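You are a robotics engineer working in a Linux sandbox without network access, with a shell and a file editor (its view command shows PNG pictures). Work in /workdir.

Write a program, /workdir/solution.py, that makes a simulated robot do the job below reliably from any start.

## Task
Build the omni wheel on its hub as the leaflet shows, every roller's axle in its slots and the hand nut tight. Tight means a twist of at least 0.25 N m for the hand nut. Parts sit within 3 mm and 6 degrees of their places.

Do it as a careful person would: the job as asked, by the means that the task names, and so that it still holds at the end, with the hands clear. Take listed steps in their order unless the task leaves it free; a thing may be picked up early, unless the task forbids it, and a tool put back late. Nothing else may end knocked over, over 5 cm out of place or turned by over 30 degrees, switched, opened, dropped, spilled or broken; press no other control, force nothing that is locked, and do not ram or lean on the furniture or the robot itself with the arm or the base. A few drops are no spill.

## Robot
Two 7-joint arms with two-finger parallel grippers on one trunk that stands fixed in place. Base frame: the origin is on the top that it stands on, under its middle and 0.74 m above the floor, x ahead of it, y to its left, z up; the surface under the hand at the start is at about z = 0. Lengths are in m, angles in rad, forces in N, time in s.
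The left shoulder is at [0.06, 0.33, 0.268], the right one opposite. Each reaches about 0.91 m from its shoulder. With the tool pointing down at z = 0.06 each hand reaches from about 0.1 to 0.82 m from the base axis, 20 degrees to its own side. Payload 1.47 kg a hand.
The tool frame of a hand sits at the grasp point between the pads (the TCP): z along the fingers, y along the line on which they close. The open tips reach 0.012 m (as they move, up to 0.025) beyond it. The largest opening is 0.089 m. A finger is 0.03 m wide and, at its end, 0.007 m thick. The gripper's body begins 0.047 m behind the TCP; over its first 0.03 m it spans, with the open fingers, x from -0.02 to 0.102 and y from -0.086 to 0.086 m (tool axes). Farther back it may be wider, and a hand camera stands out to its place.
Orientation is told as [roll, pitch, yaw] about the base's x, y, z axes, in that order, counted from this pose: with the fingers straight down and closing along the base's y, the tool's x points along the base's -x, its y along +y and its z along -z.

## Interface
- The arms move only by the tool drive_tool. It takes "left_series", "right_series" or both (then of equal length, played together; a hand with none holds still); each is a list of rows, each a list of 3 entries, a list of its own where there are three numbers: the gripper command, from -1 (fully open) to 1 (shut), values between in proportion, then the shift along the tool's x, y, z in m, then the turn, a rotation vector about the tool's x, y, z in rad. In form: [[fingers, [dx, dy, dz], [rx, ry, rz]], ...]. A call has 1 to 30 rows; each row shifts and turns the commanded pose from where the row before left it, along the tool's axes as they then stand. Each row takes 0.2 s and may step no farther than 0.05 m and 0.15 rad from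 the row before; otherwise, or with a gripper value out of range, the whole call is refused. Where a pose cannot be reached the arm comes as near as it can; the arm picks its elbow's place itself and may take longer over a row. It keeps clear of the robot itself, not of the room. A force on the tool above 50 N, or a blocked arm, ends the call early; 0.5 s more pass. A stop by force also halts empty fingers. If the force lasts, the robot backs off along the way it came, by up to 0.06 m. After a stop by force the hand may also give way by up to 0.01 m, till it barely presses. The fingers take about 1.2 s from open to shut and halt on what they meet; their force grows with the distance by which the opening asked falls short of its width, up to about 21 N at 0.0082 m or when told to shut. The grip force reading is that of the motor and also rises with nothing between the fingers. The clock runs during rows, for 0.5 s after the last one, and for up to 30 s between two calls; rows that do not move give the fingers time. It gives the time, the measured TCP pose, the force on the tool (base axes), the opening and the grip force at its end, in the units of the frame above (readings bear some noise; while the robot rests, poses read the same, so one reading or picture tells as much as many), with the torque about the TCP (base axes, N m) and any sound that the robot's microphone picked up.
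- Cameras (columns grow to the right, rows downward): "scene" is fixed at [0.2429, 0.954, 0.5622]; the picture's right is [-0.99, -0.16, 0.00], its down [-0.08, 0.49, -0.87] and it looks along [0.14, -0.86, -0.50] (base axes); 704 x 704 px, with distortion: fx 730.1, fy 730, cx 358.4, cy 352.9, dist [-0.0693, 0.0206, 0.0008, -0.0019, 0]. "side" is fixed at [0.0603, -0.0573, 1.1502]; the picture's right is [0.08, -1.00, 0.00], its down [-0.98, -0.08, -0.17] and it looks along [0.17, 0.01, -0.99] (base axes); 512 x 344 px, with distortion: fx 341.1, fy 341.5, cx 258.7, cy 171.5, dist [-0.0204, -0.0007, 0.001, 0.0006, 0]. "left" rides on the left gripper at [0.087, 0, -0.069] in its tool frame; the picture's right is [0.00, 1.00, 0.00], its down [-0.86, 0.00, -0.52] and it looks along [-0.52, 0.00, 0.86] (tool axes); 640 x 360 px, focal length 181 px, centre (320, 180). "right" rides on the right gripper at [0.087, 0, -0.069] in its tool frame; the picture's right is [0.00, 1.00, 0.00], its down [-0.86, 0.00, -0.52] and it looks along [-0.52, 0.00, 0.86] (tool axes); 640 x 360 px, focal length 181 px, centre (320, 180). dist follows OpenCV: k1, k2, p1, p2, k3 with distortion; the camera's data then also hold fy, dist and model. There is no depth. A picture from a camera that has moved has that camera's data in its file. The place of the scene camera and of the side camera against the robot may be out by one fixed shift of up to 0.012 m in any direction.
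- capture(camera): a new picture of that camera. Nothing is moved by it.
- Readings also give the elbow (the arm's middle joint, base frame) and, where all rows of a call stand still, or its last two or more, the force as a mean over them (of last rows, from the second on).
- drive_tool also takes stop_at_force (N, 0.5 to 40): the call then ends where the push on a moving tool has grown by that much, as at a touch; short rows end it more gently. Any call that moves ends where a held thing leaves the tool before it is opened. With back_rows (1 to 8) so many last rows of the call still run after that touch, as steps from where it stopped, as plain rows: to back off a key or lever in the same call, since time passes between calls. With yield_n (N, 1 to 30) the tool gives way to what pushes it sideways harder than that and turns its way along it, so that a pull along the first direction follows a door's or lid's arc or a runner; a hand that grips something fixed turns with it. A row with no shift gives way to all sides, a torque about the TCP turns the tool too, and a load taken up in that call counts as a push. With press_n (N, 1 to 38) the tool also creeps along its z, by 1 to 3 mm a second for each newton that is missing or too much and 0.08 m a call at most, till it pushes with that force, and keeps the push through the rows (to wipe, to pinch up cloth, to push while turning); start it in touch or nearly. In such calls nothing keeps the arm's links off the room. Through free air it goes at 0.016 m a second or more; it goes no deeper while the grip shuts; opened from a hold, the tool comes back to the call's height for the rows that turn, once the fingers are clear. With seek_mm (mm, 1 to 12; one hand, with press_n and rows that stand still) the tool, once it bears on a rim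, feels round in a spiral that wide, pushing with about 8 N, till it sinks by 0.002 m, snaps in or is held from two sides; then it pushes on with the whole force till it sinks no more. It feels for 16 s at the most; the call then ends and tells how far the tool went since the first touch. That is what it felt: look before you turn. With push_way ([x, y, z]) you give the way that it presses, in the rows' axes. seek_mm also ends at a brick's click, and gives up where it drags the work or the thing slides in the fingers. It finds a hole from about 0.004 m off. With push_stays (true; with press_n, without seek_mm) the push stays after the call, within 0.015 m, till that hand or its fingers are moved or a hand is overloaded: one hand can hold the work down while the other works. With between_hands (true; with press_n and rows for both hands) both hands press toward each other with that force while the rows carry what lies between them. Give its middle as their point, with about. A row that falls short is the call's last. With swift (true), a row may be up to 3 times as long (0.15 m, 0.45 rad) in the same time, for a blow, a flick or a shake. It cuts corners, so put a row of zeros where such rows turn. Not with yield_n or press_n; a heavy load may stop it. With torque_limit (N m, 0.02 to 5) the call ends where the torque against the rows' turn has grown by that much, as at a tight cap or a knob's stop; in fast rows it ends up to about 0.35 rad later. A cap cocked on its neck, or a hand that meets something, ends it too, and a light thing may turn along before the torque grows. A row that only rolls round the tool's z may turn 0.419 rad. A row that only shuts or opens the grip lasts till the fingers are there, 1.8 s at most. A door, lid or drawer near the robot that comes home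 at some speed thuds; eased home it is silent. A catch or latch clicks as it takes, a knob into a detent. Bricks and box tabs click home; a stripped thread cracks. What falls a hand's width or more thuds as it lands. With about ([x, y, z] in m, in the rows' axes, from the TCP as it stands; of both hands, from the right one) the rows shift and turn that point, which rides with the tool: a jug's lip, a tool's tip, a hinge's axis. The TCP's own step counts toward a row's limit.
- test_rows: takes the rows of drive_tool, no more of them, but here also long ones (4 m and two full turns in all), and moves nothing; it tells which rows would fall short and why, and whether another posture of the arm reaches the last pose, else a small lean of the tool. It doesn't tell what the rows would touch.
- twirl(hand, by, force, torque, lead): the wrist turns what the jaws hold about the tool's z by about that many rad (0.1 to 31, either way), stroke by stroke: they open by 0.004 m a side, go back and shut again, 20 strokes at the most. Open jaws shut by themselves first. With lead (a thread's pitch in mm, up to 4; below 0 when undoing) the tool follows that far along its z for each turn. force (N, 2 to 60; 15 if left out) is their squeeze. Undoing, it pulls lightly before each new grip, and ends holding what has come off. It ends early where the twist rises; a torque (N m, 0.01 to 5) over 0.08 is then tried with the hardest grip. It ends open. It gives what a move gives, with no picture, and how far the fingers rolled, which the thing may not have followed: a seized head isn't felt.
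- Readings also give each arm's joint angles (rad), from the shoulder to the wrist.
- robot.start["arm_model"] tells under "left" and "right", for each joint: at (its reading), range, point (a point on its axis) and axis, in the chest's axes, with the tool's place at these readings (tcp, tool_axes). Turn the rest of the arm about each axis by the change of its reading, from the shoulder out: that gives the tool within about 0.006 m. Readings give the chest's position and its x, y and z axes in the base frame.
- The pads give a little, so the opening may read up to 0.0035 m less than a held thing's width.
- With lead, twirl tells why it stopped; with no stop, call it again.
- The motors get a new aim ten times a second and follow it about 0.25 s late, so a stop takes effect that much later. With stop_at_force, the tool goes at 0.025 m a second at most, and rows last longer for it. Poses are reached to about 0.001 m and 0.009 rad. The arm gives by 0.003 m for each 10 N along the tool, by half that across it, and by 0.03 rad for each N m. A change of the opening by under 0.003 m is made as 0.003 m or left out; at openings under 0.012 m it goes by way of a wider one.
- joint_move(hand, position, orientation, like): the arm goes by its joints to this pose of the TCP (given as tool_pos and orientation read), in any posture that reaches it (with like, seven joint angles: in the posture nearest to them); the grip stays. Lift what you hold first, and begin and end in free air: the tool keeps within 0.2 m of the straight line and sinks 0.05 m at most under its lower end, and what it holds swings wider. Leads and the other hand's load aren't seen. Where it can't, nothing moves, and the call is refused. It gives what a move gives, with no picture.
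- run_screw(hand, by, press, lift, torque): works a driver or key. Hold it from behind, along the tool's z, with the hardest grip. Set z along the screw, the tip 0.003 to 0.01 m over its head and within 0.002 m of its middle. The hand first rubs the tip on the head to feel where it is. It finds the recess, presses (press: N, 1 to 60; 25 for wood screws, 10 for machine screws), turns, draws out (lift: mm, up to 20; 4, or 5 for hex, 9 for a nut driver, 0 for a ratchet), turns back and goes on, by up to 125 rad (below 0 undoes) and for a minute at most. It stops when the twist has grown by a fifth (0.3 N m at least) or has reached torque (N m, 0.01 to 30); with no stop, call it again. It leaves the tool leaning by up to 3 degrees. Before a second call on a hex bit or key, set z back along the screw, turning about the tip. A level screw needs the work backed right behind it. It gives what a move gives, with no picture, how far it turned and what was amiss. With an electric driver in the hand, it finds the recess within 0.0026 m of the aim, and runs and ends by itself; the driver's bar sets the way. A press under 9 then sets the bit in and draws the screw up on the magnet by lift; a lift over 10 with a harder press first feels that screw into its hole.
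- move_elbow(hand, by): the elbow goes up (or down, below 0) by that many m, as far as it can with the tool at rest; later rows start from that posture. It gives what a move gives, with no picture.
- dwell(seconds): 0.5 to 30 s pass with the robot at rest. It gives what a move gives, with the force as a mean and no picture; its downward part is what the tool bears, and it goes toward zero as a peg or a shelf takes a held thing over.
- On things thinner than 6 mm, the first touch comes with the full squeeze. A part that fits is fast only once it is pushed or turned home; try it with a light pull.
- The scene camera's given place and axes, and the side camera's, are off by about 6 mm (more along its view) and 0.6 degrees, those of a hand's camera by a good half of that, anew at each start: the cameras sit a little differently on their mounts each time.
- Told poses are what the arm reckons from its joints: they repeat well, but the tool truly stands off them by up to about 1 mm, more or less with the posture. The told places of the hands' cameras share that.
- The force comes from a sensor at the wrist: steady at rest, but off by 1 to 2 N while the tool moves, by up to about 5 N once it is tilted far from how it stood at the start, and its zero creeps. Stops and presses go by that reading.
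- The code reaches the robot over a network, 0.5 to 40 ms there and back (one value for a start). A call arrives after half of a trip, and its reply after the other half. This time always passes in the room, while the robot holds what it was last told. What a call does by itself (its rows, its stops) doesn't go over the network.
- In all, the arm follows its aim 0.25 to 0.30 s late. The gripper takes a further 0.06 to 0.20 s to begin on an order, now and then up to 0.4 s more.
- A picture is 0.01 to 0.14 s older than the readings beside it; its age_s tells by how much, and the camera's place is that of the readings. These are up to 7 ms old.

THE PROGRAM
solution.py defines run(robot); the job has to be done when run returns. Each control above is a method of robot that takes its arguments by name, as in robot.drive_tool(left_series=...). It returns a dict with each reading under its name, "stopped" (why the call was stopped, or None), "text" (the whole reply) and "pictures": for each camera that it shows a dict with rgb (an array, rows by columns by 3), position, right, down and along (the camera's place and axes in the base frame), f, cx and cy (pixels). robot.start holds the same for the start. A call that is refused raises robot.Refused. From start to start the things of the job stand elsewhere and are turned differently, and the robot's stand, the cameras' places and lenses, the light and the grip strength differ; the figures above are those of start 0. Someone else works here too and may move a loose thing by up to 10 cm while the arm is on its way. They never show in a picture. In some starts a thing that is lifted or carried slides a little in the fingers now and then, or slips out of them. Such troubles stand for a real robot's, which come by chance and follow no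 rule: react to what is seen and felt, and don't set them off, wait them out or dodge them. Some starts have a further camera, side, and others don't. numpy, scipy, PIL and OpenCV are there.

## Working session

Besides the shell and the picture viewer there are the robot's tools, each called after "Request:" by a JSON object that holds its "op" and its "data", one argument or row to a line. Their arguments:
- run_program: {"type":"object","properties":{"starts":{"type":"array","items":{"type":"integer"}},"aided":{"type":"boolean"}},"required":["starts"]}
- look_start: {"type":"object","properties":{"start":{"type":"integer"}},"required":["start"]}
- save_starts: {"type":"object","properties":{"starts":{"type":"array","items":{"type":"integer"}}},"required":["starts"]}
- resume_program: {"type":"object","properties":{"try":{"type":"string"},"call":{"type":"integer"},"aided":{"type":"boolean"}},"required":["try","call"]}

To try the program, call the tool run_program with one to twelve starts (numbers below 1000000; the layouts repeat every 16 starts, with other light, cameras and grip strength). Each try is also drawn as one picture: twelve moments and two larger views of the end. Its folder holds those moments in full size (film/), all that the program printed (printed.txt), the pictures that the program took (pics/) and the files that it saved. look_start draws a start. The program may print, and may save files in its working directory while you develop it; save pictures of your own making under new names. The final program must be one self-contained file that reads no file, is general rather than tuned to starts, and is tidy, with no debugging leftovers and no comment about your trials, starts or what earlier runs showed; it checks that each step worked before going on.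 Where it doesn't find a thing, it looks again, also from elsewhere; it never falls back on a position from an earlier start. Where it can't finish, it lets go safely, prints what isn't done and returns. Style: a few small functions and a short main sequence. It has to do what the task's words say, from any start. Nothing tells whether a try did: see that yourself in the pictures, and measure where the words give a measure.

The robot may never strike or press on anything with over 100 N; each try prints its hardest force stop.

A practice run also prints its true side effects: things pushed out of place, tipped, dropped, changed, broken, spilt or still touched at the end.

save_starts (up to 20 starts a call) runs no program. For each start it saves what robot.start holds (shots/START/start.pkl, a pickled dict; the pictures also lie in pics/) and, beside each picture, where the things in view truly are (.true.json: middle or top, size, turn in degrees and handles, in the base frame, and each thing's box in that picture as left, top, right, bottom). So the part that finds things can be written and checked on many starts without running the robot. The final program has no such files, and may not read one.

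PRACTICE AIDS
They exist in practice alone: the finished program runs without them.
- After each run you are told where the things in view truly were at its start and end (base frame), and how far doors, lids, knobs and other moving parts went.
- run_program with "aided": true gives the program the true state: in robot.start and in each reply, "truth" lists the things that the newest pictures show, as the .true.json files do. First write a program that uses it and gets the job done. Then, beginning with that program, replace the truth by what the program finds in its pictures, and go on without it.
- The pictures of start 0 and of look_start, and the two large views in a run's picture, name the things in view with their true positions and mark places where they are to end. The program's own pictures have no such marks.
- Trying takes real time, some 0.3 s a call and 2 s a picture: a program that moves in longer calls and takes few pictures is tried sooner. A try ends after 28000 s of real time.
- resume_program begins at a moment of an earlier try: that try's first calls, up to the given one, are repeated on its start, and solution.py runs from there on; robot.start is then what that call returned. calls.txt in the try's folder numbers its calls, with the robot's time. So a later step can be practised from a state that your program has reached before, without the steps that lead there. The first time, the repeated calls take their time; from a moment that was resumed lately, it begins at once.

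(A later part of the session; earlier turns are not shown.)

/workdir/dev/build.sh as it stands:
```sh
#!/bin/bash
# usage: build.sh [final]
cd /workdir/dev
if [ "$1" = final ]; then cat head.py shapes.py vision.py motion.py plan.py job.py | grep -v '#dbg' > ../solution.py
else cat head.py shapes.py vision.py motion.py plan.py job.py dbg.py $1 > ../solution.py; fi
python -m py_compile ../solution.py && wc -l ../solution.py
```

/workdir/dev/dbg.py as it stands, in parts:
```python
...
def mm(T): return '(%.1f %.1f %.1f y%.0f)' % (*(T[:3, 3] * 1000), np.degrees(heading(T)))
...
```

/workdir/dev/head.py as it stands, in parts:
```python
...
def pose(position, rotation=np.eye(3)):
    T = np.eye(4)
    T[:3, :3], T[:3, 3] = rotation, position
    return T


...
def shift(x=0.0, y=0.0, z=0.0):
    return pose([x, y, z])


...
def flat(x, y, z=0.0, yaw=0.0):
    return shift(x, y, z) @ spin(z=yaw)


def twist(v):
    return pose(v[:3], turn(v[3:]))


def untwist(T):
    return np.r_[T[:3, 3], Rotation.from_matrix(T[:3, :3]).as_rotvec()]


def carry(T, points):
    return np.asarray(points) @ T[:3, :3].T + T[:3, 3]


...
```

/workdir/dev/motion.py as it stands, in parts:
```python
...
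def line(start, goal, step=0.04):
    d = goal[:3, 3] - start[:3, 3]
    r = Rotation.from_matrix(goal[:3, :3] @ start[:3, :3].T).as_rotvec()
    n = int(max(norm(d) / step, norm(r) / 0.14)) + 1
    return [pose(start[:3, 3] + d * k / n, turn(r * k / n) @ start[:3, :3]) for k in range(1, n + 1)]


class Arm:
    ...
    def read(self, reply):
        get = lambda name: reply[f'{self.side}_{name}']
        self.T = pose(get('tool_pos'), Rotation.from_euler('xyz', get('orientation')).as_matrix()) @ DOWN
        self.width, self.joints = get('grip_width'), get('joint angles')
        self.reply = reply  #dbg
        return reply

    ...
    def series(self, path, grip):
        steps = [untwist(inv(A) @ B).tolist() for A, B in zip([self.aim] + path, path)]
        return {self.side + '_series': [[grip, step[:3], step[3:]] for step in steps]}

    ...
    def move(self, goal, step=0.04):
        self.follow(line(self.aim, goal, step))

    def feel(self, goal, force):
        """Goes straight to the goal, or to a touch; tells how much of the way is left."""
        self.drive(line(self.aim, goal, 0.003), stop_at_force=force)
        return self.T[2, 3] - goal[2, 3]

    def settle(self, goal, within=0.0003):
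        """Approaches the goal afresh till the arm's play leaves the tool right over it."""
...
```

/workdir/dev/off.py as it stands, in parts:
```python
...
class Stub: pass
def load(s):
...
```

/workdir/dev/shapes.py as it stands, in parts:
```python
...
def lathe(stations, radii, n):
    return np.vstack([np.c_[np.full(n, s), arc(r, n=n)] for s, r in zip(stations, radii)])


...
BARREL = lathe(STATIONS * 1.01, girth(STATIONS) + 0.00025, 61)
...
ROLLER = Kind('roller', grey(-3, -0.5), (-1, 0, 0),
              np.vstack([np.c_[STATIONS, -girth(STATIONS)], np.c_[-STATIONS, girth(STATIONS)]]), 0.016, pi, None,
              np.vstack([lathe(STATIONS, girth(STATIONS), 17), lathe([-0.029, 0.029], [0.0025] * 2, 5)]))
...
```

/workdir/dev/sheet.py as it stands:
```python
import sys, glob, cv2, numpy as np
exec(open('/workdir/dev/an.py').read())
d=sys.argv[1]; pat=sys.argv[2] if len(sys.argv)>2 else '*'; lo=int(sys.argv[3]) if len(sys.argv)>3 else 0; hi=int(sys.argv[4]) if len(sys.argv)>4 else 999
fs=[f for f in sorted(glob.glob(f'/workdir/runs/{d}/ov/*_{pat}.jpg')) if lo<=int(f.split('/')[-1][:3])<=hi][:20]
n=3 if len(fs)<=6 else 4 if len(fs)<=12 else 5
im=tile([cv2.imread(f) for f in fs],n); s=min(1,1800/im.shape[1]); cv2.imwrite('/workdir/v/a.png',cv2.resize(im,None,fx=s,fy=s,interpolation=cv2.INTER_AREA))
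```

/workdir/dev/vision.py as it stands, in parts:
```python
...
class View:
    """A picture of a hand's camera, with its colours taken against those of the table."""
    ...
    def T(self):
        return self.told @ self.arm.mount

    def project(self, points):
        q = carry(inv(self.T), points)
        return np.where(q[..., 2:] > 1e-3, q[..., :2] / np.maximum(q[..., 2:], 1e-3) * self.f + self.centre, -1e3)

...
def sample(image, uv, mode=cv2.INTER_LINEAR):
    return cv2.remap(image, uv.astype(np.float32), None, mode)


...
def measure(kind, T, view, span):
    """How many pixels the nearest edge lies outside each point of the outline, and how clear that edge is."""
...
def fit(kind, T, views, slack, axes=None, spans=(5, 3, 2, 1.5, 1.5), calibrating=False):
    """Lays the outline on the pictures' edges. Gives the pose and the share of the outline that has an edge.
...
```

Request:
{"op": "run_program", "data": {
  "starts": [0,10],
  "aided": true
}}

```text
start 0: the program ran to its end; ended at 239 s after 220 calls; force stops 0; side effects: none; picture: runs/015_start0/film.png
truly, at the start (base frame, m): lower spider middle [0.248, 0.155, 0.005], turned -129.0 degrees; double spider middle [0.493, 0.187, 0.013], turned -102.0 degrees; top spider middle [0.447, 0.426, 0.008], turned 20.0 degrees; wheel roller middle [0.368, -0.371, 0.014], turned 8.0 degrees; wheel roller middle [0.56, -0.302, 0.014], turned -79.0 degrees; wheel roller middle [0.156, -0.087, 0.014], turned -47.0 degrees; wheel roller middle [0.22, 0.012, 0.014], turned -13.0 degrees; wheel roller middle [0.267, -0.105, 0.014], turned 104.0 degrees; wheel roller middle [0.496, -0.132, 0.014], turned 104.0 degrees; wheel roller middle [0.129, -0.211, 0.014], turned -94.0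 degrees; wheel roller middle [0.484, -0.055, 0.014], turned -101.0 degrees; thick washer middle [0.442, 0.036, 0.005], turned 97.0 degrees; hand nut middle [0.573, -0.225, 0.009], turned 71.0 degrees; wheel leaflet middle [0.687, 0.069, 0.133], turned -91.0 degrees; wheel hub middle [0.295, 0.0, 0.062], turned -90.0 degrees
truly, at the end (base frame, m): lower spider middle [0.295, 0.0, 0.041], turned 180.0 degrees; double spider middle [0.493, 0.187, 0.013], turned -102.0 degrees; top spider middle [0.447, 0.426, 0.008], turned 20.0 degrees; wheel roller middle [0.368, -0.371, 0.014], turned 8.0 degrees; wheel roller middle [0.56, -0.302, 0.014], turned -79.0 degrees; wheel roller middle [0.342, 0.0, 0.042], turned -1.0 degrees; wheel roller middle [0.295, -0.047, 0.042], turned 89.0 degrees; wheel roller middle [0.267, -0.105, 0.014], turned 104.0 degrees; wheel roller middle [0.296, 0.047, 0.042], turned -91.0 degrees; wheel roller middle [0.129, -0.211, 0.014], turned -94.0 degrees; wheel roller middle [0.248, 0.0, 0.042], turned -1.0 degrees; thick washer middle [0.442, 0.036, 0.005], turned 97.0 degrees; hand nut middle [0.573, -0.225, 0.009], turned 71.0 degrees; wheel hub middle [0.295, 0.0, 0.062], turned -90.0 degrees; tennis ball middle [0.27, 0.31, 0.037], turned 88.0 degrees; small green dish middle [0.27, 0.31, 0.01], turned -92.0 degrees
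is in reach
plan roller left 0.0 (484.6 -56.3 14.9 y169) [ 0.    0.   -0.02  0.    0.   -1.57] 0.058 0.072 seat (247.3 -0.3 42.7 y-90) [ 0.57 -0.74  0.03  5.26 -0.   -0.01  0.  ] [ 0.38 -1.05  0.06  1.06 -0.    0.    0.  ]
find roller [(0.97, '(483.7 -55.5 17.8 y-10)')]
again (483.7 -55.5 17.8 y170) [  1.04  -0.62   2.92   0.03 -14.6    4.5 ]
find roller [(0.72, '(483.4 -55.6 13.9 y170)')]
again (483.4 -55.6 13.9 y170) [ 0.16  0.22 -3.93 -0.06 22.98  5.41]
settle 2 [-0.02 -0.01 -0.26]
grasp 0.058 0.058 (482.9 -55.7 29.9 y80) [-0.23 -0.11  0.43]
in hand [ 2.03  0.25 -1.67] [ 21.84 -10.78  -0.78] 0.96 0.058
in hand [ 1.83  0.6  -1.66] [20.46 -9.67 -0.73] 0.46 0.058
spider [  0.21   1.3   -0.     0.    -0.   -31.25] 0.7376
settle 6 [-0.07  0.08 -0.29]
stopped stopped in row 7 (left hand): the force on the tool changed by as much as was asked; the commanded pose now li (247.4 0.3 66.5 y179) [0.2, -0.1, 0.8] 0.058
left 0.00211347092691834 [ 0.05 -0.66 -8.11  0.26  0.18 -7.24]
OFF (0.0016, 0) (247.5 2.4 42.7 y-91) [([0.248, 0.0, 0.042], 0.0, 0)] [([0.295, 0.0, 0.041], 180.0, 0)] [([0.295, 0.0, 0.062], -90.0, 0)]
test left (220.3 11.1 31.0 y167) [ 0.36 -1.1   0.03  0.87  0.02 -0.    0.  ] every row is in reach
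test left (294.7 -47.2 68.3 y-90) [ 0.44 -1.01  0.07  2.59 -0.    0.    0.  ] every row is in reach
plan roller left 0.0 (220.4 11.4 15.5 y-103) [ 0.    0.   -0.02  0.    0.   -1.57] 0.058 0.072 seat (294.7 -47.2 42.7 y0) [ 0.36 -1.1   0.03  0.87  0.02 -0.    0.  ] [ 0.44 -1.01  0.06  2.59 -0.    0.    0.  ]
find roller [(0.79, '(219.3 12.2 17.3 y78)'), (0.24, '(307.7 54.2 15.8 y178)')]
again (219.3 12.2 17.3 y-102) [ -0.58  -1.21   1.84   0.25 -23.4   21.11]
find roller [(0.5, '(219.7 12.6 14.5 y78)'), (0.12, '(298.4 52.9 16.9 y86)')]
again (219.7 12.6 14.5 y-102) [ -0.41   0.24  -2.84  -0.04 -37.31  -2.03]
settle 1 [ 0.46  0.17 -0.12]
grasp 0.058 0.058 (220.5 14.0 30.8 y168) [0.71 0.84 0.76]
in hand [ 1.18  0.32 -1.93] [-11.41  -3.39   0.03] 0.43 0.058
in hand [ 0.29  0.02 -0.96] [-13.94  -1.31  14.4 ] 0.49 0.058
spider [ 0.29  1.12 -0.16 -0.   -0.    1.35] 0.7723
settle 1 [0.22 0.11 0.61]
stopped stopped in row 7 (left hand): the force on the tool changed by as much as was asked; the commanded pose now li (294.9 -43.3 66.2 y-90) [0.0, 0.3, 0.7] 0.058
left 0.0018117090530025415 [-0.22  0.22 -7.81  4.95 -0.13 10.11]
OFF (0, 0.002) (295.0 -46.0 42.5 y0) [([0.295, -0.047, 0.042], 89.0, 60)] [([0.295, 0.0, 0.041], 180.0, 0)] [([0.295, 0.0, 0.062], -90.0, 0)]

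start 10: the program crashed; ended at 111 s after 91 calls; force stops 0; side effects: none; picture: runs/015_start10/film.png
truly, at the start (base frame, m): lower spider middle [0.192, 0.171, 0.005], turned -100.0 degrees; double spider middle [0.443, 0.123, 0.013], turned -103.0 degrees; top spider middle [0.412, 0.411, 0.008], turned 161.0 degrees; wheel roller middle [0.231, -0.056, 0.014], turned 99.0 degrees; wheel roller middle [0.17, 0.012, 0.014], turned -58.0 degrees; wheel roller middle [0.408, -0.4, 0.014], turned -82.0 degrees; wheel roller middle [0.314, -0.353, 0.014], turned -150.0 degrees; wheel roller middle [0.218, -0.128, 0.014], turned 77.0 degrees; wheel roller middle [0.444, 0.0, 0.014], turned -92.0 degrees; wheel roller middle [0.544, -0.181, 0.014], turned 153.0 degrees; wheel roller middle [0.145, -0.193, 0.014], turned 29.0 degrees; thick washer middle [0.314, 0.131, 0.005], turned -84.0 degrees; hand nut middle [0.52, -0.017, 0.009], turned 36.0 degrees; wheel hub middle [0.295, 0.05, 0.062], turned -90.0 degrees; wheel leaflet middle [0.696, 0.049, 0.133], turned -89.0 degrees
truly, at the end (base frame, m): lower spider middle [0.192, 0.171, 0.005], turned -100.0 degrees; double spider middle [0.443, 0.123, 0.013], turned -103.0 degrees; top spider middle [0.412, 0.411, 0.008], turned 161.0 degrees; wheel roller middle [0.231, -0.056, 0.014], turned 99.0 degrees; wheel roller middle [0.17, 0.012, 0.014], turned -58.0 degrees; wheel roller middle [0.408, -0.4, 0.014], turned -82.0 degrees; wheel roller middle [0.314, -0.353, 0.014], turned -150.0 degrees; wheel roller middle [0.218, -0.128, 0.014], turned 77.0 degrees; wheel roller middle [0.444, 0.0, 0.014], turned -92.0 degrees; wheel roller middle [0.544, -0.181, 0.014], turned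 153.0 degrees; wheel roller middle [0.145, -0.193, 0.014], turned 29.0 degrees; thick washer middle [0.314, 0.131, 0.005], turned -84.0 degrees; hand nut middle [0.52, -0.017, 0.009], turned 36.0 degrees; wheel hub middle [0.295, 0.05, 0.062], turned -90.0 degrees; tennis ball middle [0.225, 0.404, 0.037], turned 58.0 degrees; small green dish middle [0.225, 0.404, 0.01], turned -122.0 degrees
calib left (294.6 50.7 0.0 y0) [-2.82  2.03 -4.85 -8.17  6.26  0.18] 0.8361
calib right (294.6 49.7 0.0 y0) [-0.8  -0.12 -9.63  1.98 -1.69  2.73] 0.8632
find leaflet [(0.75, '(600.0 52.0 0.0 y1)')]
find rack [(0.85, '(363.4 -185.4 0.1 y-0)'), (0.21, '(401.6 -221.0 0.2 y90)')]
find ball [(0.79, '(222.0 402.0 0.0 y0)')]
find lower spider [(0.82, '(191.0 171.5 -0.1 y80)'), (0.1, '(162.7 191.0 -0.0 y31)')]
find double spider [(0.68, '(441.8 123.7 -0.1 y77)'), (0.1, '(435.9 156.5 -0.3 y34)')]
find top spider [(0.86, '(411.0 412.2 0.8 y71)'), (0.07, '(376.0 412.3 -0.0 y20)')]
find roller [(0.9, '(229.8 -55.8 14.4 y9)'), (0.85, '(168.8 12.1 15.8 y32)'), (0.81, '(406.5 -398.7 15.7 y8)'), (0.79, '(312.6 -352.1 16.2 y120)'), (0.74, '(543.5 -179.9 15.3 y63)'), (0.73, '(443.2 0.7 14.7 y-1)'), (0.71, '(144.3 -192.2 16.4 y119)'), (0.7, '(217.9 -127.4 17.1 y-12)')]
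find hand nut [(0.54, '(519.3 -15.4 0.1 y35)')]
find washer [(0.77, '(313.1 132.2 0.2 y-0)'), (0.09, '(61.9 -389.5 0.1 y-2)')]
test right (191.1 171.6 22.9 y-10) [ 0.52  1.32  0.02  4.63 -0.    0.    0.  ] every row is in reach
test right (294.6 49.7 69.3 y-180) [ 0.45  1.02  0.07  1.02 -0.    0.    0.  ] every row is in reach
plan lower spider right 1.0 (191.0 171.5 -0.1 y170) [ 0.    0.   -0.02  0.    0.    0.  ] 0.058 0.072 seat (294.6 49.7 36.2 y0) [ 0.52  1.32  0.02  4.63 -0.    0.    0.  ] [ 0.45  1.02  0.06  1.02 -0.    0.    0.  ]
swing refused (132.6 182.1 190.0 y-10) [ 0.52  1.43  0.19  4.74 -0.    0.    0.  ]
stopped right hand out of reach, approached as far as the arm can (165.3 171.2 192.5 y-9) [-0.1, 0.2, 0.2] 0.072
Traceback (most recent call last):
  File "solution.py", line 907, in run
    thing, grip, seat, final = b.choose([t for t in b.loose if t.kind is LOWER]); b.fetch(thing, grip); arm = b.active
                                                                                  ~~~~~~~^^^^^^^^^^^^^
  File "solution.py", line 781, in fetch
    self.travel(overhead)
    ~~~~~~~~~~~^^^^^^^^^^
  File "solution.py", line 649, in travel
    arm.swing(raised(goal, height + 0.03))
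    ~~~~~~~~~^^^^^^^^^^^^^^^^^^^^^^^^^^^^^
  File "solution.py", line 508, in swing
    raise Mishap(trouble)
<run_path>.Mishap: right hand out of reach, approached as far as the arm can
```

```bash
cd /workdir; grep -v '^test\|^find' runs/015_start0/printed.txt | cut -c1-200 | head -48; python dev/sheet.py 015_start0 '*' 3 30
```

```text
calib left (294.4 -0.1 0.0 y0) [-0.28  3.16 -1.15 -6.32 -6.68 -2.12] 0.8434
calib right (295.2 0.3 0.0 y-0) [ 0.85  0.93  3.33 -5.15 -4.75 -5.4 ] 0.8549
plan lower spider left 0.0 (248.7 152.9 0.8 y51) [ 0.    0.   -0.02  0.    0.    0.  ] 0.058 0.072 seat (294.4 -0.1 36.2 y0) [ 0.26 -0.75  0.02  1.64 -0.    0.    0.  ] [ 0.4  -0.95  0.06  0.96 -0.   
again (246.5 153.6 -0.5 y51) [-0.84  2.14 -1.34  0.3  -1.71  1.22]
again (246.6 154.4 0.0 y51) [0.66 0.49 0.53 1.09 1.98 6.33]
settle 0 [-0.17  0.25  0.11]
grasp 0.058 0.058 (246.8 154.3 23.4 y-129) [ 0.19 -0.12  0.31]
in hand [-1.33  0.39  0.52] [-8.89  1.44 -5.92] 0.78 0.058
in hand [-1.3   0.42 -0.23] [ -2.09 -18.5   -0.12] 0.78 0.058
settle 3 [ 0.16 -0.05 -0.37]
stopped stopped in row 11 (left hand): the force on the tool changed by as much as was asked; the commanded pose now l (294.5 -0.2 105.0 y-180) [-0.3, 0.0, -0.2] 0.058
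left 0.04852804545748579 [ 0.06 -0.15 45.53]
[([0.295, 0.0, 0.041], 180.0, 0)]
plan roller left 0.0 (156.5 -88.4 15.5 y43) [ 0.    0.   -0.02  0.    0.   -1.57] 0.058 0.072 seat (341.5 0.2 42.7 y90) [ 0.43 -1.34  0.03  3.67 -0.    0.    0.  ] [ 0.43 -0.86  0.06  4.01 -0.    0.  
again (155.7 -86.8 17.3 y43) [ 0.53  1.65  1.86  0.01  3.89 -4.41]
again (155.6 -86.6 14.4 y43) [  0.08   0.2   -2.97   0.   -11.09   0.4 ]
settle 0 [-0.09 -0.32  0.08]
grasp 0.058 0.058 (156.2 -86.9 30.2 y-47) [ 0.62 -0.27  0.28]
in hand [ 1.56 -0.45 -1.19] [ -7.51 -10.26   3.3 ] 0.97 0.058
in hand [ 1.87 -0.21 -1.6 ] [-8.85  2.53  4.58] 0.66 0.058
spider [-0.79  0.23 -0.37  0.   -0.   -5.11] 0.8586
settle 0 [0.03 0.12 0.93]
left 0.0018302394888147777 [ 0.73 -0.32 -7.83 -1.69  0.45 -0.16]
OFF (0, 0) (340.7 0.2 42.3 y90) [([0.342, 0.0, 0.042], 0.0, 0)] [([0.295, 0.0, 0.041], 180.0, 0)] [([0.295, 0.0, 0.062], -90.0, 0)]
plan roller left 0.0 (495.9 -132.4 15.1 y14) [ 0.    0.   -0.02  0.    0.   -1.57] 0.058 0.072 seat (294.1 47.0 42.7 y-180) [ 0.64 -0.81  0.03  2.63 -0.01 -0.    0.  ] [ 0.37 -0.88  0.06  5.6  -0.    
again (495.3 -132.2 18.2 y14) [-0.54  0.36  3.03  0.    8.   -0.3 ]
again (495.1 -132.1 15.8 y14) [-0.18  0.17 -2.4   0.   -7.21  0.92]
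settle 0 [-0.22  0.04 -0.52]
grasp 0.058 0.058 (495.2 -131.8 31.6 y-76) [0.1  0.2  0.28]
in hand [ 0.57 -0.36  0.13] [ 4.47 -6.53 -0.74] 0.83 0.058
in hand [ 1.03  0.18 -0.06] [-0.5  -7.53 -7.72] 0.53 0.058
spider [  0.07  -0.24  -0.    -0.    -0.   -19.83] 0.7921
settle 0 [-0.08  0.2   0.06]
stopped stopped in row 7 (left hand): the force on the tool changed by as much as was asked; the commanded pose now li (294.6 46.2 66.5 y89) [0.1, -0.1, 0.6] 0.058
left 0.0021597240063653683 [-0.4   0.41 -8.16  0.05 -4.05 -0.39]
OFF (0.001, 0) (295.2 46.8 42.7 y179) [([0.295, 0.047, 0.042], -90.0, 30)] [([0.295, 0.0, 0.041], 180.0, 0)] [([0.295, 0.0, 0.062], -90.0, 0)]
plan roller left 0.0 (484.6 -56.3 14.9 y169) [ 0.    0.   -0.02  0.    0.   -1.57] 0.058 0.072 seat (247.3 -0.3 42.7 y-90) [ 0.57 -0.74  0.03  5.26 -0.   -0.01  0.  ] [ 0.38 -1.05  0.06  1.06 -0.    0
again (483.7 -55.5 17.8 y170) [  1.04  -0.62   2.92   0.03 -14.6    4.5 ]
again (483.4 -55.6 13.9 y170) [ 0.16  0.22 -3.93 -0.06 22.98  5.41]
settle 2 [-0.02 -0.01 -0.26]
grasp 0.058 0.058 (482.9 -55.7 29.9 y80) [-0.23 -0.11  0.43]
in hand [ 2.03  0.25 -1.67] [ 21.84 -10.78  -0.78] 0.96 0.058
in hand [ 1.83  0.6  -1.66] [20.46 -9.67 -0.73] 0.46 0.058
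spider [  0.21   1.3   -0.     0.    -0.   -31.25] 0.7376
settle 6 [-0.07  0.08 -0.29]
stopped stopped in row 7 (left hand): the force on the tool changed by as much as was asked; the commanded pose now li (247.4 0.3 66.5 y179) [0.2, -0.1, 0.8] 0.058
left 0.00211347092691834 [ 0.05 -0.66 -8.11  0.26  0.18 -7.24]
OFF (0.0016, 0) (247.5 2.4 42.7 y-91) [([0.248, 0.0, 0.042], 0.0, 0)] [([0.295, 0.0, 0.041], 180.0, 0)] [([0.295, 0.0, 0.062], -90.0, 0)]
```

View /workdir/v/a.png

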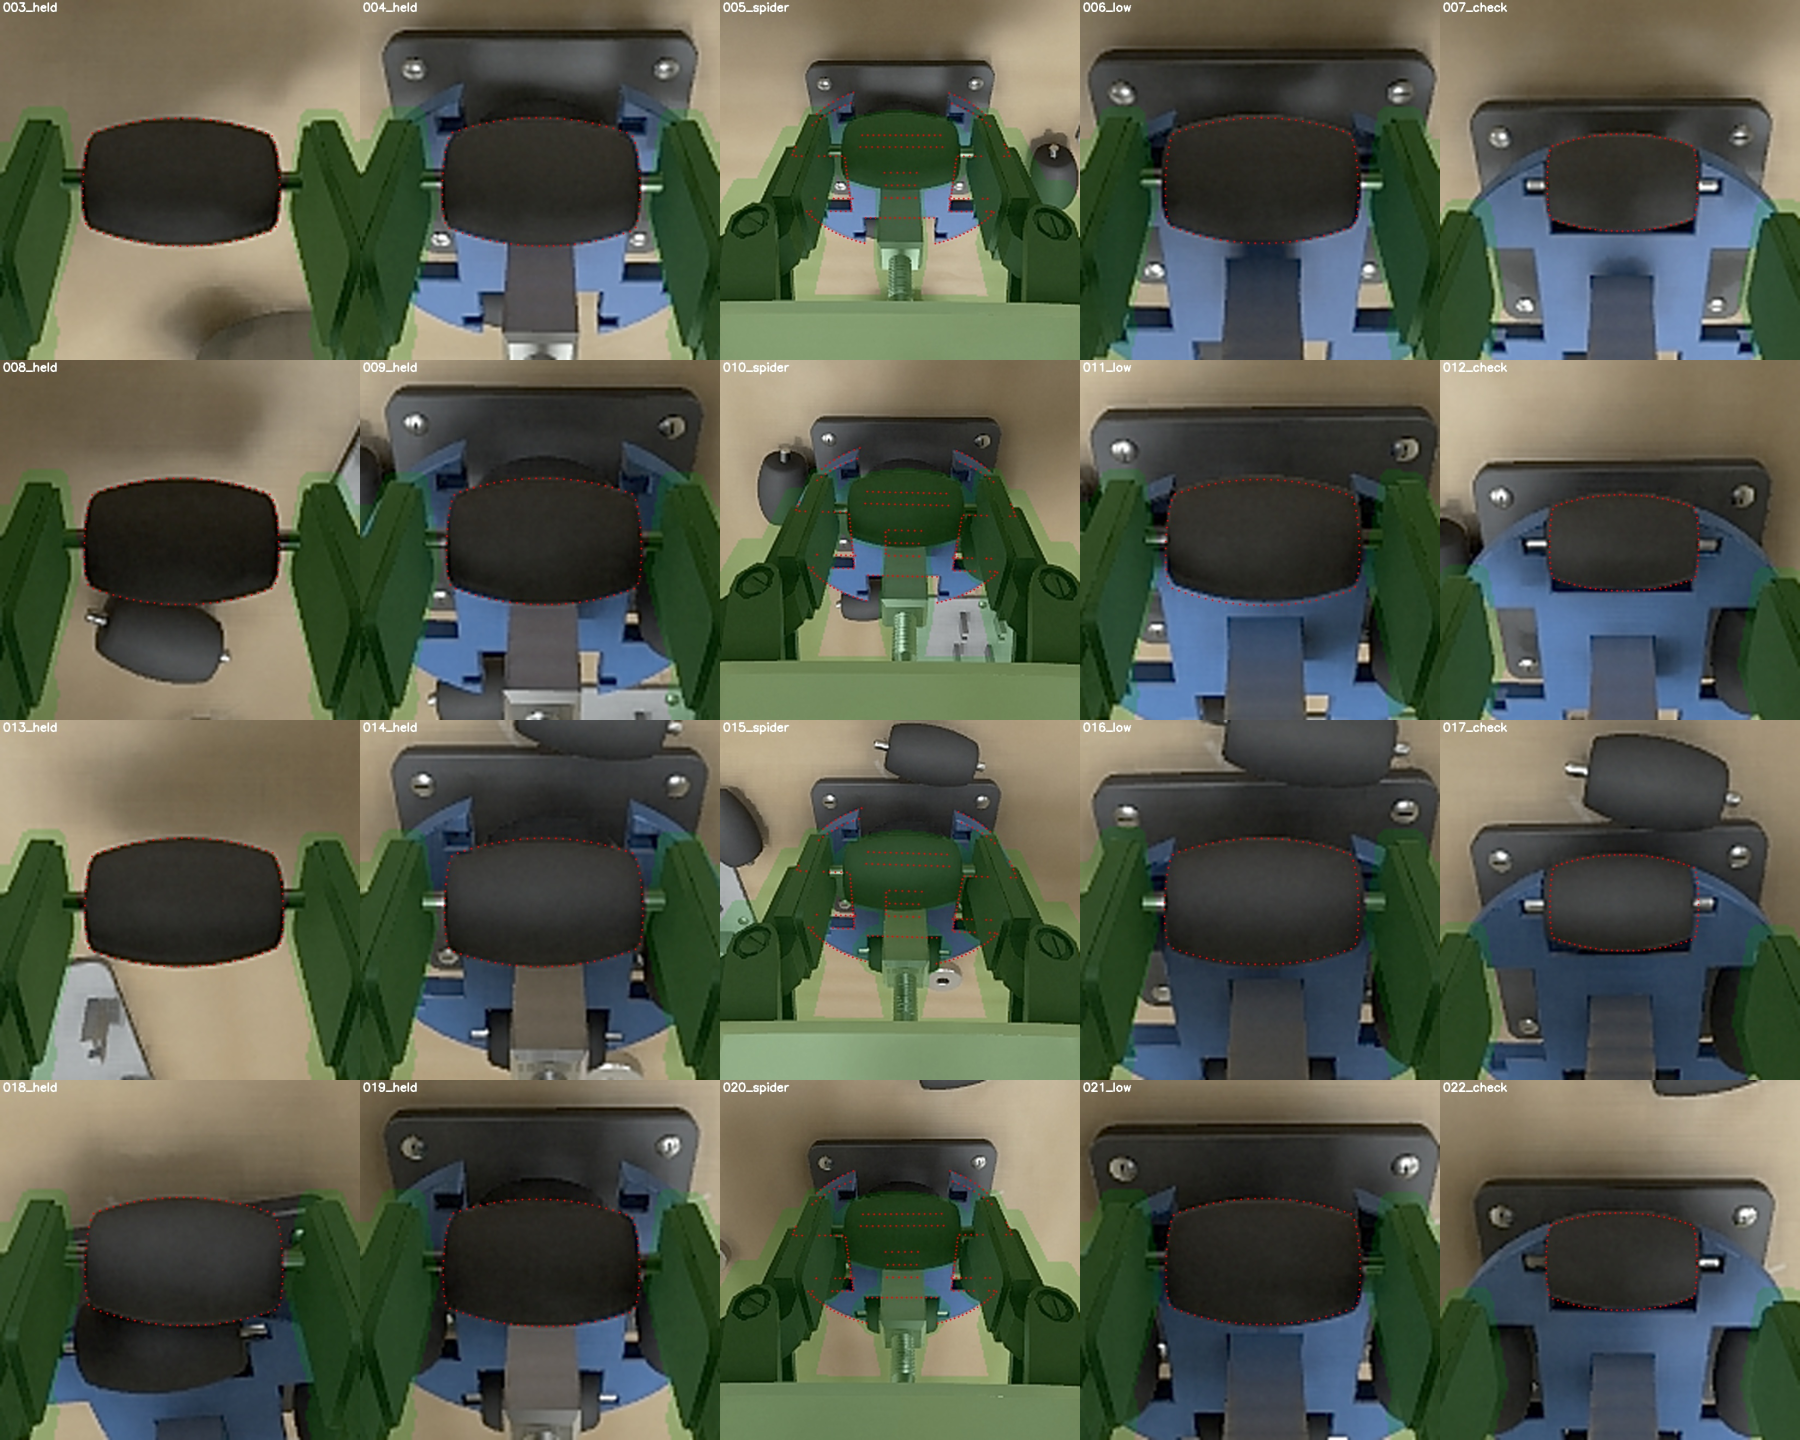

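```bash
cd /workdir
grep -n '' runs/015_start0/calls.txt | sed -n 62,90p | tr '\n' ';'; cat > dev/x1.py <<'EOF'

def run(robot):
    a = Arm(robot, 'left'); a.grip = 1.0; T0 = a.T.copy()
    def rep(tag, r):
        a.read(r); a.aim = a.T
        print(tag, ((a.T - T0)[:3, 3] * 1000).round(1), untwist(inv(T0) @ a.T)[3:] * 1000, r['left_force'], r['left_ft_torque'], r['time'], (r['stopped'] or '')[:150], [f'{k}={r[k]}' for k in r if ' ' in k and not k.startswith(('left_', 'right_', 'chest', 'left joints'))], [(t['centre'], t['tilt']) for t in robot.capture(camera='left')['truth'] if t['name'] in ('lower spider', 'wheel hub')])
    print(mm(T0))
    for off in ((0, 0), (0.0015, 0.0015), (-0.0025, 0)):
        for mode in 'BA':
            a.move(shift(z=T0[2, 3] - a.T[2, 3]) @ a.aim, 0.01); a.settle(shift(*off) @ T0)
            if mode == 'B':
                a.move(shift(z=-0.02) @ a.aim, 0.01)
                r = robot.drive_tool(**a.series(line(a.aim, shift(z=-0.02) @ a.aim, 0.002), 1.0), yield_n=1.5, stop_at_force=12); rep(f'B {off}', r)
            else:
                a.feel(shift(z=-0.04) @ a.aim, 4); print('touch', (a.T - T0)[:3, 3] * 1000)
                r = robot.drive_tool(**a.series([a.aim] * 2, 1.0), press_n=5, seek_mm=3); rep(f'A {off}', r)
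EOF
dev/build.sh x1.py
```

```text
62:62 71.7 s drive_tool;63:63 71.7 s capture;64:64 72.5 s drive_tool;65:65 74.4 s joint_move;66:66 75.2 s drive_tool;67:67 76.0 s drive_tool;68:68 76.7 s drive_tool;69:69 79.1 s joint_move;70:70 79.8 s drive_tool;71:71 79.8 s capture;72:72 80.6 s drive_tool;73:73 83.0 s joint_move;74:74 84.6 s drive_tool;75:75 84.6 s capture;76:76 85.4 s drive_tool;77:77 87.8 s joint_move;78:78 89.4 s drive_tool;79:79 89.4 s capture;80:80 90.2 s drive_tool;81:81 91.8 s joint_move;82:82 92.6 s drive_tool;83:83 92.6 s capture;84:84 98.9 s test_rows;85:85 98.9 s test_rows;86:86 100.1 s drive_tool;87:87 100.9 s drive_tool;88:88 103.2 s joint_move;89:89 103.9 s drive_tool;90:90 104.0 s capture;916 ../solution.py
```

```bash
cd /workdir; sed -n 90,112p runs/015_start0/calls.txt | tr '\n' ';'
```

```text
90 104.0 s capture;91 105.8 s drive_tool;92 105.8 s capture;93 106.9 s drive_tool;94 109.7 s drive_tool;95 111.6 s drive_tool;96 112.8 s drive_tool;97 112.8 s capture;98 115.6 s drive_tool;99 115.6 s capture;100 116.6 s drive_tool;101 117.5 s drive_tool;102 118.5 s drive_tool;103 119.5 s drive_tool;104 122.2 s drive_tool;105 123.4 s drive_tool;106 124.3 s drive_tool;107 124.3 s capture;108 125.3 s test_rows;109 125.3 s test_rows;110 126.2 s drive_tool;111 127.2 s drive_tool;112 131.0 s joint_move;
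```

Request:
{"op": "resume_program", "data": {
  "try": "015_start0",
  "call": 103,
  "aided": true
}}

```text
start 0: the program ran to its end; ended at 218 s after 51 calls; force stops 0; side effects: wh lower is still touched; picture: runs/016_start0/film.png
truly, at the start (base frame, m): lower spider middle [0.248, 0.155, 0.005], turned -129.0 degrees; double spider middle [0.493, 0.187, 0.013], turned -102.0 degrees; top spider middle [0.447, 0.426, 0.008], turned 20.0 degrees; wheel roller middle [0.368, -0.371, 0.014], turned 8.0 degrees; wheel roller middle [0.56, -0.302, 0.014], turned -79.0 degrees; wheel roller middle [0.156, -0.087, 0.014], turned -47.0 degrees; wheel roller middle [0.22, 0.012, 0.014], turned -13.0 degrees; wheel roller middle [0.267, -0.105, 0.014], turned 104.0 degrees; wheel roller middle [0.496, -0.132, 0.014], turned 104.0 degrees; wheel roller middle [0.129, -0.211, 0.014], turned -94.0 degrees; wheel roller middle [0.484, -0.055, 0.014], turned -101.0 degrees; thick washer middle [0.442, 0.036, 0.005], turned 97.0 degrees; hand nut middle [0.573, -0.225, 0.009], turned 71.0 degrees; wheel leaflet middle [0.687, 0.069, 0.133], turned -91.0 degrees; wheel hub middle [0.295, 0.0, 0.062], turned -90.0 degrees
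truly, at the end (base frame, m): lower spider middle [0.295, -0.001, 0.041], turned 180.0 degrees; double spider middle [0.493, 0.187, 0.013], turned -102.0 degrees; top spider middle [0.447, 0.426, 0.008], turned 20.0 degrees; wheel roller middle [0.368, -0.371, 0.014], turned 8.0 degrees; wheel roller middle [0.56, -0.302, 0.014], turned -79.0 degrees; wheel roller middle [0.156, -0.087, 0.014], turned -47.0 degrees; wheel roller middle [0.22, 0.012, 0.014], turned -13.0 degrees; wheel roller middle [0.267, -0.105, 0.014], turned 104.0 degrees; wheel roller middle [0.496, -0.132, 0.014], turned 104.0 degrees; wheel roller middle [0.129, -0.211, 0.014], turned -94.0 degrees; wheel roller middle [0.484, -0.055, 0.014], turned -101.0 degrees; thick washer middle [0.442, 0.036, 0.005], turned 97.0 degrees; hand nut middle [0.573, -0.225, 0.009], turned 71.0 degrees; wheel hub middle [0.295, 0.0, 0.062], turned -90.0 degrees; tennis ball middle [0.27, 0.31, 0.037], turned 88.0 degrees; small green dish middle [0.27, 0.31, 0.01], turned -92.0 degrees
tool changed by as much as was asked; the commanded pose now lies on the row's line, as far along as th ["stopped in row 8 (left hand)=the force on the tool changed by as much as was asked; the commanded pose now lies on the row's line, as far along as the tool got"] [([0.296, 0.0, 0.086], 0), ([0.295, 0.0, 0.062], 0)]
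settle 4 [ 0.2  0.1 -0.3]
stopped stopped in row 11 (left hand): the force on the tool changed by as much as was asked; the commanded pose now l (294.4 -0.2 105.2 y-180) [0.0, -0.1, -0.4] 0.058
touch [ -0.2  -0.1 -26. ]
A (0, 0) [ -1.4   0.4 -71.6] [  0.  -8. -17.] [0.7, 0.2, 0.6] [0.0, -0.01, -0.01] 144.2 stopped in row 2 (left hand): it sank and bears again, or is held from two sides; the commanded pose is now the measured one ['the left tool went since the first touch=[-0.0011, 0.0002, 0.0001]', 'stopped in row 2 (left hand)=it sank and bears again, or is held from two sides; the commanded pose is now the measured one'] [([0.295, 0.0, 0.041], 0), ([0.295, 0.0, 0.062], 0)]
settle 2 [ 0.  -0.2 -0.1]
B (0.0015, 0.0015) [  0.1   1.4 -40.3] [ 4.    3.   -0.01] [-0.4, -0.7, 0.1] [-0.04, 0.01, 0.01] 153.2  [] [([0.296, 0.001, 0.072], 0), ([0.295, 0.001, 0.062], 1)]
settle 3 [-0.1  0.2  0.1]
stopped stopped in row 11 (left hand): the force on the tool changed by as much as was asked; the commanded pose now l (295.4 1.4 106.4 y-180) [-0.6, -0.2, -0.3] 0.058
touch [  0.8   1.5 -24.8]
A (0.0015, 0.0015) [  0.    0.7 -71.5] [-7. -1. -1.] [-0.3, 0.2, 1.2] [0.0, -0.01, 0.01] 169.9 stopped in row 2 (left hand): it sank and bears again, or is held from two sides; the commanded pose is now the measured one ['the left tool went since the first touch=[-0.0009, -0.0002, -0.0462]', 'stopped in row 2 (left hand)=it sank and bears again, or is held from two sides; the commanded pose is now the measured one'] [([0.296, 0.0, 0.041], 1), ([0.295, 0.0, 0.062], 0)]
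settle 7 [ 0.   0.  -0.1]
B (-0.0025, 0) [ -2.3   0.5 -40.2] [ 0. -1. -1.] [0.6, -0.2, 0.1] [0.01, -0.05, 0.01] 183.7  [] [([0.293, 0.0, 0.072], 0), ([0.294, 0.0, 0.062], 1)]
settle 5 [ 0.1 -0.1  0. ]
stopped stopped in row 11 (left hand): the force on the tool changed by as much as was asked; the commanded pose now l (292.3 -0.6 105.1 y-180) [0.6, 0.3, -0.5] 0.058
touch [ -2.3  -0.5 -26.1]
A (-0.0025, 0) [ -0.6  -0.3 -71.8] [-3. -2. -0.] [3.2, 4.7, 4.8] [0.02, -0.1, 0.06] 218.0  ['the left tool went since the first touch=[0.0008, -0.0002, 0.0001]'] [([0.295, -0.001, 0.041], 0), ([0.295, 0.0, 0.062], 0)]
```

```bash
cd /workdir; head -5 runs/016_start0/printed.txt | cut -c1-400; sed -n 104,160p runs/016_start0/calls.txt | tr '\n' ';'
```

```text
(294.6 -0.1 131.2 y-180)
settle 0 [-0.3  0.   0.3]
B (0, 0) [ -0.4   0.  -26.1] [ 0. -0. -1.] [-0.1, 0.2, -0.5] [0.03, 0.04, 0.0] 124.3 stopped in row 8 (left hand): the force on the tool changed by as much as was asked; the commanded pose now lies on the row's line, as far along as th ["stopped in row 8 (left hand)=the force on the tool changed by as much as was asked; the commanded pose now lies on the row's line, as far along as the tool got"] 
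settle 4 [ 0.2  0.1 -0.3]
stopped stopped in row 11 (left hand): the force on the tool changed by as much as was asked; the commanded pose now l (294.4 -0.2 105.2 y-180) [0.0, -0.1, -0.4] 0.058
104 120.2 s drive_tool;105 121.2 s drive_tool;106 122.3 s drive_tool;107 124.3 s drive_tool;108 124.3 s capture;109 125.5 s drive_tool;110 126.4 s drive_tool;111 127.4 s drive_tool;112 128.3 s drive_tool;113 129.3 s drive_tool;114 130.3 s drive_tool;115 133.0 s drive_tool;116 144.2 s drive_tool;117 144.2 s capture;118 146.4 s drive_tool;119 147.3 s drive_tool;120 148.3 s drive_tool;121 149.2 s drive_tool;122 150.4 s drive_tool;123 153.2 s drive_tool;124 153.2 s capture;125 154.8 s drive_tool;126 155.7 s drive_tool;127 156.7 s drive_tool;128 157.6 s drive_tool;129 158.6 s drive_tool;130 161.3 s drive_tool;131 169.9 s drive_tool;132 169.9 s capture;133 172.1 s drive_tool;134 173.0 s drive_tool;135 174.0 s drive_tool;136 175.0 s drive_tool;137 175.9 s drive_tool;138 176.9 s drive_tool;139 177.8 s drive_tool;140 178.8 s drive_tool;141 179.8 s drive_tool;142 180.9 s drive_tool;143 183.7 s drive_tool;144 183.7 s capture;145 185.3 s drive_tool;146 186.2 s drive_tool;147 187.2 s drive_tool;148 188.2 s drive_tool;149 189.1 s drive_tool;150 190.1 s drive_tool;151 191.0 s drive_tool;152 193.8 s drive_tool;153 218.0 s drive_tool;154 218.0 s capture;
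```

```bash
cd /workdir
cat >> dev/off.py <<'EOF'
def pics(run, mounts, width=.072):
    import json
    arms={k:Stub() for k in ('left','right')}; V={}
    M0=pose([.087,0,-.069],np.array([[0,1,0],[-.857,0,-.515],[-.515,0,.857]]).T)
    for k,a in arms.items(): a.mount=twist(np.array(mounts[k])/1000); a.width=width; a.side=k
    for f in sorted(glob.glob(f'/workdir/runs/{run}/pics/*_left.json')+glob.glob(f'/workdir/runs/{run}/pics/*_right.json')):
        d=json.load(open(f)); a=arms[f.split('_')[-1][:-5]]; d['rgb']=cv2.imread(f[:-4]+'png')[...,::-1]
        a.T=pose(d['position'],np.array([d[k] for k in ('right','down','along')]).T)@inv(M0)
        v=View(d,a); v.raw=d['rgb']; V[int(f.split('/')[-1].split('_')[0])]=v
    return V
def mounts(run):
    import re
    return {l.split()[1]:[float(x) for x in re.search(r'\[(.*)\]',l)[1].split()] for l in open(f'/workdir/runs/{run}/printed.txt') if l.startswith('calib')}
EOF
python - <<'EOF'
exec(open('dev/off.py').read())
V=pics('015_start0',mounts('015_start0'))
R=[]
for x,y,yaw in ((.156,-.087,43),(.496,-.132,14),(.484,-.055,169),(.22,.012,77),(.267,-.105,14),(.129,-.211,-4)):
    T=flat(x,y,.0144,np.radians(yaw)); W=[]
    for n,v in V.items():
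        if norm(v.T[:3,3]-T[:3,3])<.26 and sample(v.free,v.project(T[None,None,:3,3]))[0,0]>.99:
            T2,sh=fit(ROLLER,T,[v],(.001,.001,0.002,0,0,.02))
            if sh>.6 and norm((T2-T)[:3,3])<.005: W.append(v)
    R.append((T,W)); print(len(W),[round(norm(v.T[:3,3]-T[:3,3]),2) for v in W])
for L,r0 in ((.0212,.01475),(.0215,.01475),(.0215,.0149),(.0212,.0149)):
    st=np.linspace(-L,L,11); BARREL=lathe(st,np.sqrt(.0616**2-st**2)-.0616+r0,61); A=[]; Z=[]
    for T0,W in R:
        if len(W)<2: continue
        T,sh=fit(ROLLER,T0,W,(.003,.003,0,0,0,.1))
        for v in W:
            P,n,o,c=measure(ROLLER,T,v,2); q=carry(inv(T),P); d=carry(inv(v.T),P)[:,2]
            A.append(np.c_[abs(q[:,0]),np.hypot(q[:,1],q[:,2]),o,c,o*d/v.f,d,abs(n@(lambda u:u/norm(u))(np.diff(v.project(carry(T,[(0,0,0),(.01,0,0)])),axis=0)[0]))])
            Z.append((norm(v.T[:3,3]-T[:3,3]),fit(ROLLER,T,[v],(.003,.003,.01,0,.0,.1))[0][2,3]))
    A=np.vstack(A); A=A[A[:,3]>.9]; Z=np.array(Z); print(L,r0,'z near',(Z[Z[:,0]<.18,1]*1000).round(1),'far',(Z[Z[:,0]>.18,1]*1000).round(1))
    for nm,m in (('mid',A[:,0]<.01),('shoulder',(A[:,0]>.01)&(A[:,0]<L-.001)),('corner',(A[:,0]>L-.001)&(A[:,6]<.8)),('end',(A[:,0]>L-.001)&(A[:,6]>.8))):
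        print('   ',nm,[(int((m&g).sum()),float(np.median(A[m&g,2]).round(2)),float((np.median(A[m&g,4])*1000).round(2))) for g in (A[:,5]<.17,A[:,5]>.17)])
EOF
```

```text
2 [np.float64(0.22), np.float64(0.15)]
2 [np.float64(0.22), np.float64(0.16)]
5 [np.float64(0.24), np.float64(0.21), np.float64(0.2), np.float64(0.22), np.float64(0.16)]
18 [np.float64(0.25), np.float64(0.21), np.float64(0.25), np.float64(0.26), np.float64(0.2), np.float64(0.19), np.float64(0.19), np.float64(0.25), np.float64(0.21), np.float64(0.2), np.float64(0.15), np.float64(0.14), np.float64(0.16), np.float64(0.16), np.float64(0.16), np.float64(0.16), np.float64(0.22), np.float64(0.16)]
23 [np.float64(0.25), np.float64(0.25), np.float64(0.24), np.float64(0.25), np.float64(0.25), np.float64(0.23), np.float64(0.22), np.float64(0.23), np.float64(0.15), np.float64(0.14), np.float64(0.2), np.float64(0.19), np.float64(0.22), np.float64(0.22), np.float64(0.22), np.float64(0.22), np.float64(0.26), np.float64(0.15), np.float64(0.13), np.float64(0.16), np.float64(0.16), np.float64(0.16), np.float64(0.16)]
3 [np.float64(0.25), np.float64(0.17), np.float64(0.16)]
0.0212 0.01475 z near [16.6 16.6 16.7 16.7 16.9 17.7 17.7 17.7 17.7 17.2 16.  15.9 17.1 16.7 17.1 17.1 17.1 17.1 16.  15.9] far [17.7 18.6 17.2 16.1 15.8 18.3 18.  17.9 16.  14.8 16.8 17.8 18.2 15.4 15.5 15.4 17.7 16.1 18.3 18.7 14.1 15.5 16.9 18.  18.5 15.8 16.  16.5 16.7 16.6 16.7 17.8 16.6]
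    mid [(496, 0.23, 0.18), (618, 0.21, 0.24)]
    shoulder [(530, 0.22, 0.18), (642, 0.23, 0.26)]
    corner [(122, 0.16, 0.12), (125, 0.15, 0.17)]
    end [(658, 0.62, 0.49), (675, 0.33, 0.39)]
0.0215 0.01475 z near [15.6 15.9 16.  16.  16.  16.6 16.7 16.7 16.6 15.8 15.6 15.7 16.3 16.  16.4 16.3 16.3 16.4 15.5 15.5] far [16.6 17.5 16.  15.6 15.  17.2 16.7 16.9 14.9 13.4 15.9 16.8 17.3 14.7 15.2 15.1 16.5 15.4 16.8 17.6 13.4 14.5 15.9 17.1 17.5 15.4 15.9 16.  16.1 16.1 16.2 16.9 17.5]
    mid [(484, 0.24, 0.19), (613, 0.22, 0.25)]
    shoulder [(543, 0.22, 0.18), (659, 0.25, 0.28)]
    corner [(127, 0.13, 0.1), (118, 0.04, 0.05)]
    end [(661, 0.3, 0.24), (659, 0.14, 0.15)]
0.0215 0.0149 z near [15.1 15.2 15.4 15.2 15.5 15.9 16.  16.  16.  15.6 14.6 14.7 15.6 15.4 15.5 15.4 15.5 15.5 14.6 14.7] far [15.4 16.3 14.9 14.8 14.6 16.1 15.8 15.6 14.2 12.  14.7 15.8 16.2 13.3 14.3 14.3 15.3 14.1 15.5 16.5 12.1 12.9 14.7 16.1 16.5 14.4 14.8 14.9 15.2 15.1 15.2 15.7 15.2]
    mid [(496, 0.07, 0.06), (611, 0.07, 0.08)]
    shoulder [(549, 0.06, 0.05), (662, 0.09, 0.1)]
    corner [(125, -0.02, -0.02), (120, -0.08, -0.08)]
    end [(669, 0.27, 0.2), (661, 0.09, 0.1)]
0.0212 0.0149 z near [16.1 15.9 15.9 16.  16.3 17.  17.1 17.1 17.1 17.2 15.1 15.1 16.1 15.7 16.1 16.  16.1 16.1 15.1 15.1] far [16.4 17.3 16.  15.3 15.4 16.9 17.2 16.6 15.8 13.5 15.4 16.6 16.9 14.1 14.6 14.6 16.4 14.8 16.9 17.4 12.8 13.8 15.6 16.8 17.4 15.  15.1 15.6 15.7 15.7 15.7 16.6 13.9]
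    mid [(501, 0.07, 0.05), (613, 0.09, 0.09)]
    shoulder [(539, 0.07, 0.05), (643, 0.1, 0.11)]
    corner [(124, 0.06, 0.04), (126, 0.05, 0.06)]
    end [(659, 0.59, 0.46), (676, 0.3, 0.34)]
```

```bash
cd /workdir; python - <<'EOF'
import json,glob,numpy as np
for s in range(16):
    T={}
    for g in glob.glob(f'shots/{s}/pics/*.true.json'):
        d=json.load(open(g)); d=d if isinstance(d,list) else d.get('things',d)
        for t in d: T[t['name'],tuple(t['centre'])]=t
    hub=[t for t in T.values() if 'hub' in t['name']][0]['centre']
    odd=[(t['centre'],t['yaw']) for t in T.values() if 'roller' in t['name'] and t['centre'][2]>.0146]
    nearhub=[(t['name'][:9],round(float(np.hypot(t['centre'][0]-hub[0],t['centre'][1]-hub[1])),3)) for t in T.values() if 0<np.hypot(t['centre'][0]-hub[0],t['centre'][1]-hub[1])<.1]
    fl=[(t['name'],t['centre'],t['tilt']) for t in T.values() if t['name'] in ('lower spider','double spider','top spider','thick washer','hand nut') and (t['tilt'] or t['foot_top_z'][0]>.0006)]
    print(s,odd,nearhub,fl)
EOF
```

```text
0 [] [('wheel rol', 0.076)] []
1 [([0.379, -0.258, 0.016], -163.0), ([0.305, -0.33, 0.018], -118.0)] [('wheel rol', 0.091)] []
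2 [([0.4, -0.283, 0.018], 171.0)] [('wheel rol', 0.09)] []
3 [] [] []
4 [([0.357, -0.272, 0.022], 116.0), ([0.369, -0.06, 0.016], -3.0)] [] []
5 [([0.461, -0.177, 0.015], -90.0), ([0.363, -0.183, 0.018], 174.0)] [] []
6 [([0.303, -0.134, 0.018], 77.0), ([0.263, -0.267, 0.015], -32.0)] [('hand nut', 0.081)] []
7 [([0.405, -0.306, 0.017], -166.0)] [] []
8 [([0.402, 0.098, 0.015], 98.0)] [] []
9 [] [] []
10 [] [('thick was', 0.083)] []
11 [([0.383, -0.126, 0.015], -64.0)] [] []
12 [] [] []
13 [([0.269, -0.287, 0.015], -80.0), ([0.346, -0.285, 0.018], 104.0)] [('thick was', 0.091)] []
14 [([0.29, -0.007, 0.015], -19.0), ([0.363, -0.022, 0.018], 77.0)] [] []
15 [([0.314, -0.125, 0.018], -72.0)] [('hand nut', 0.094)] []
```

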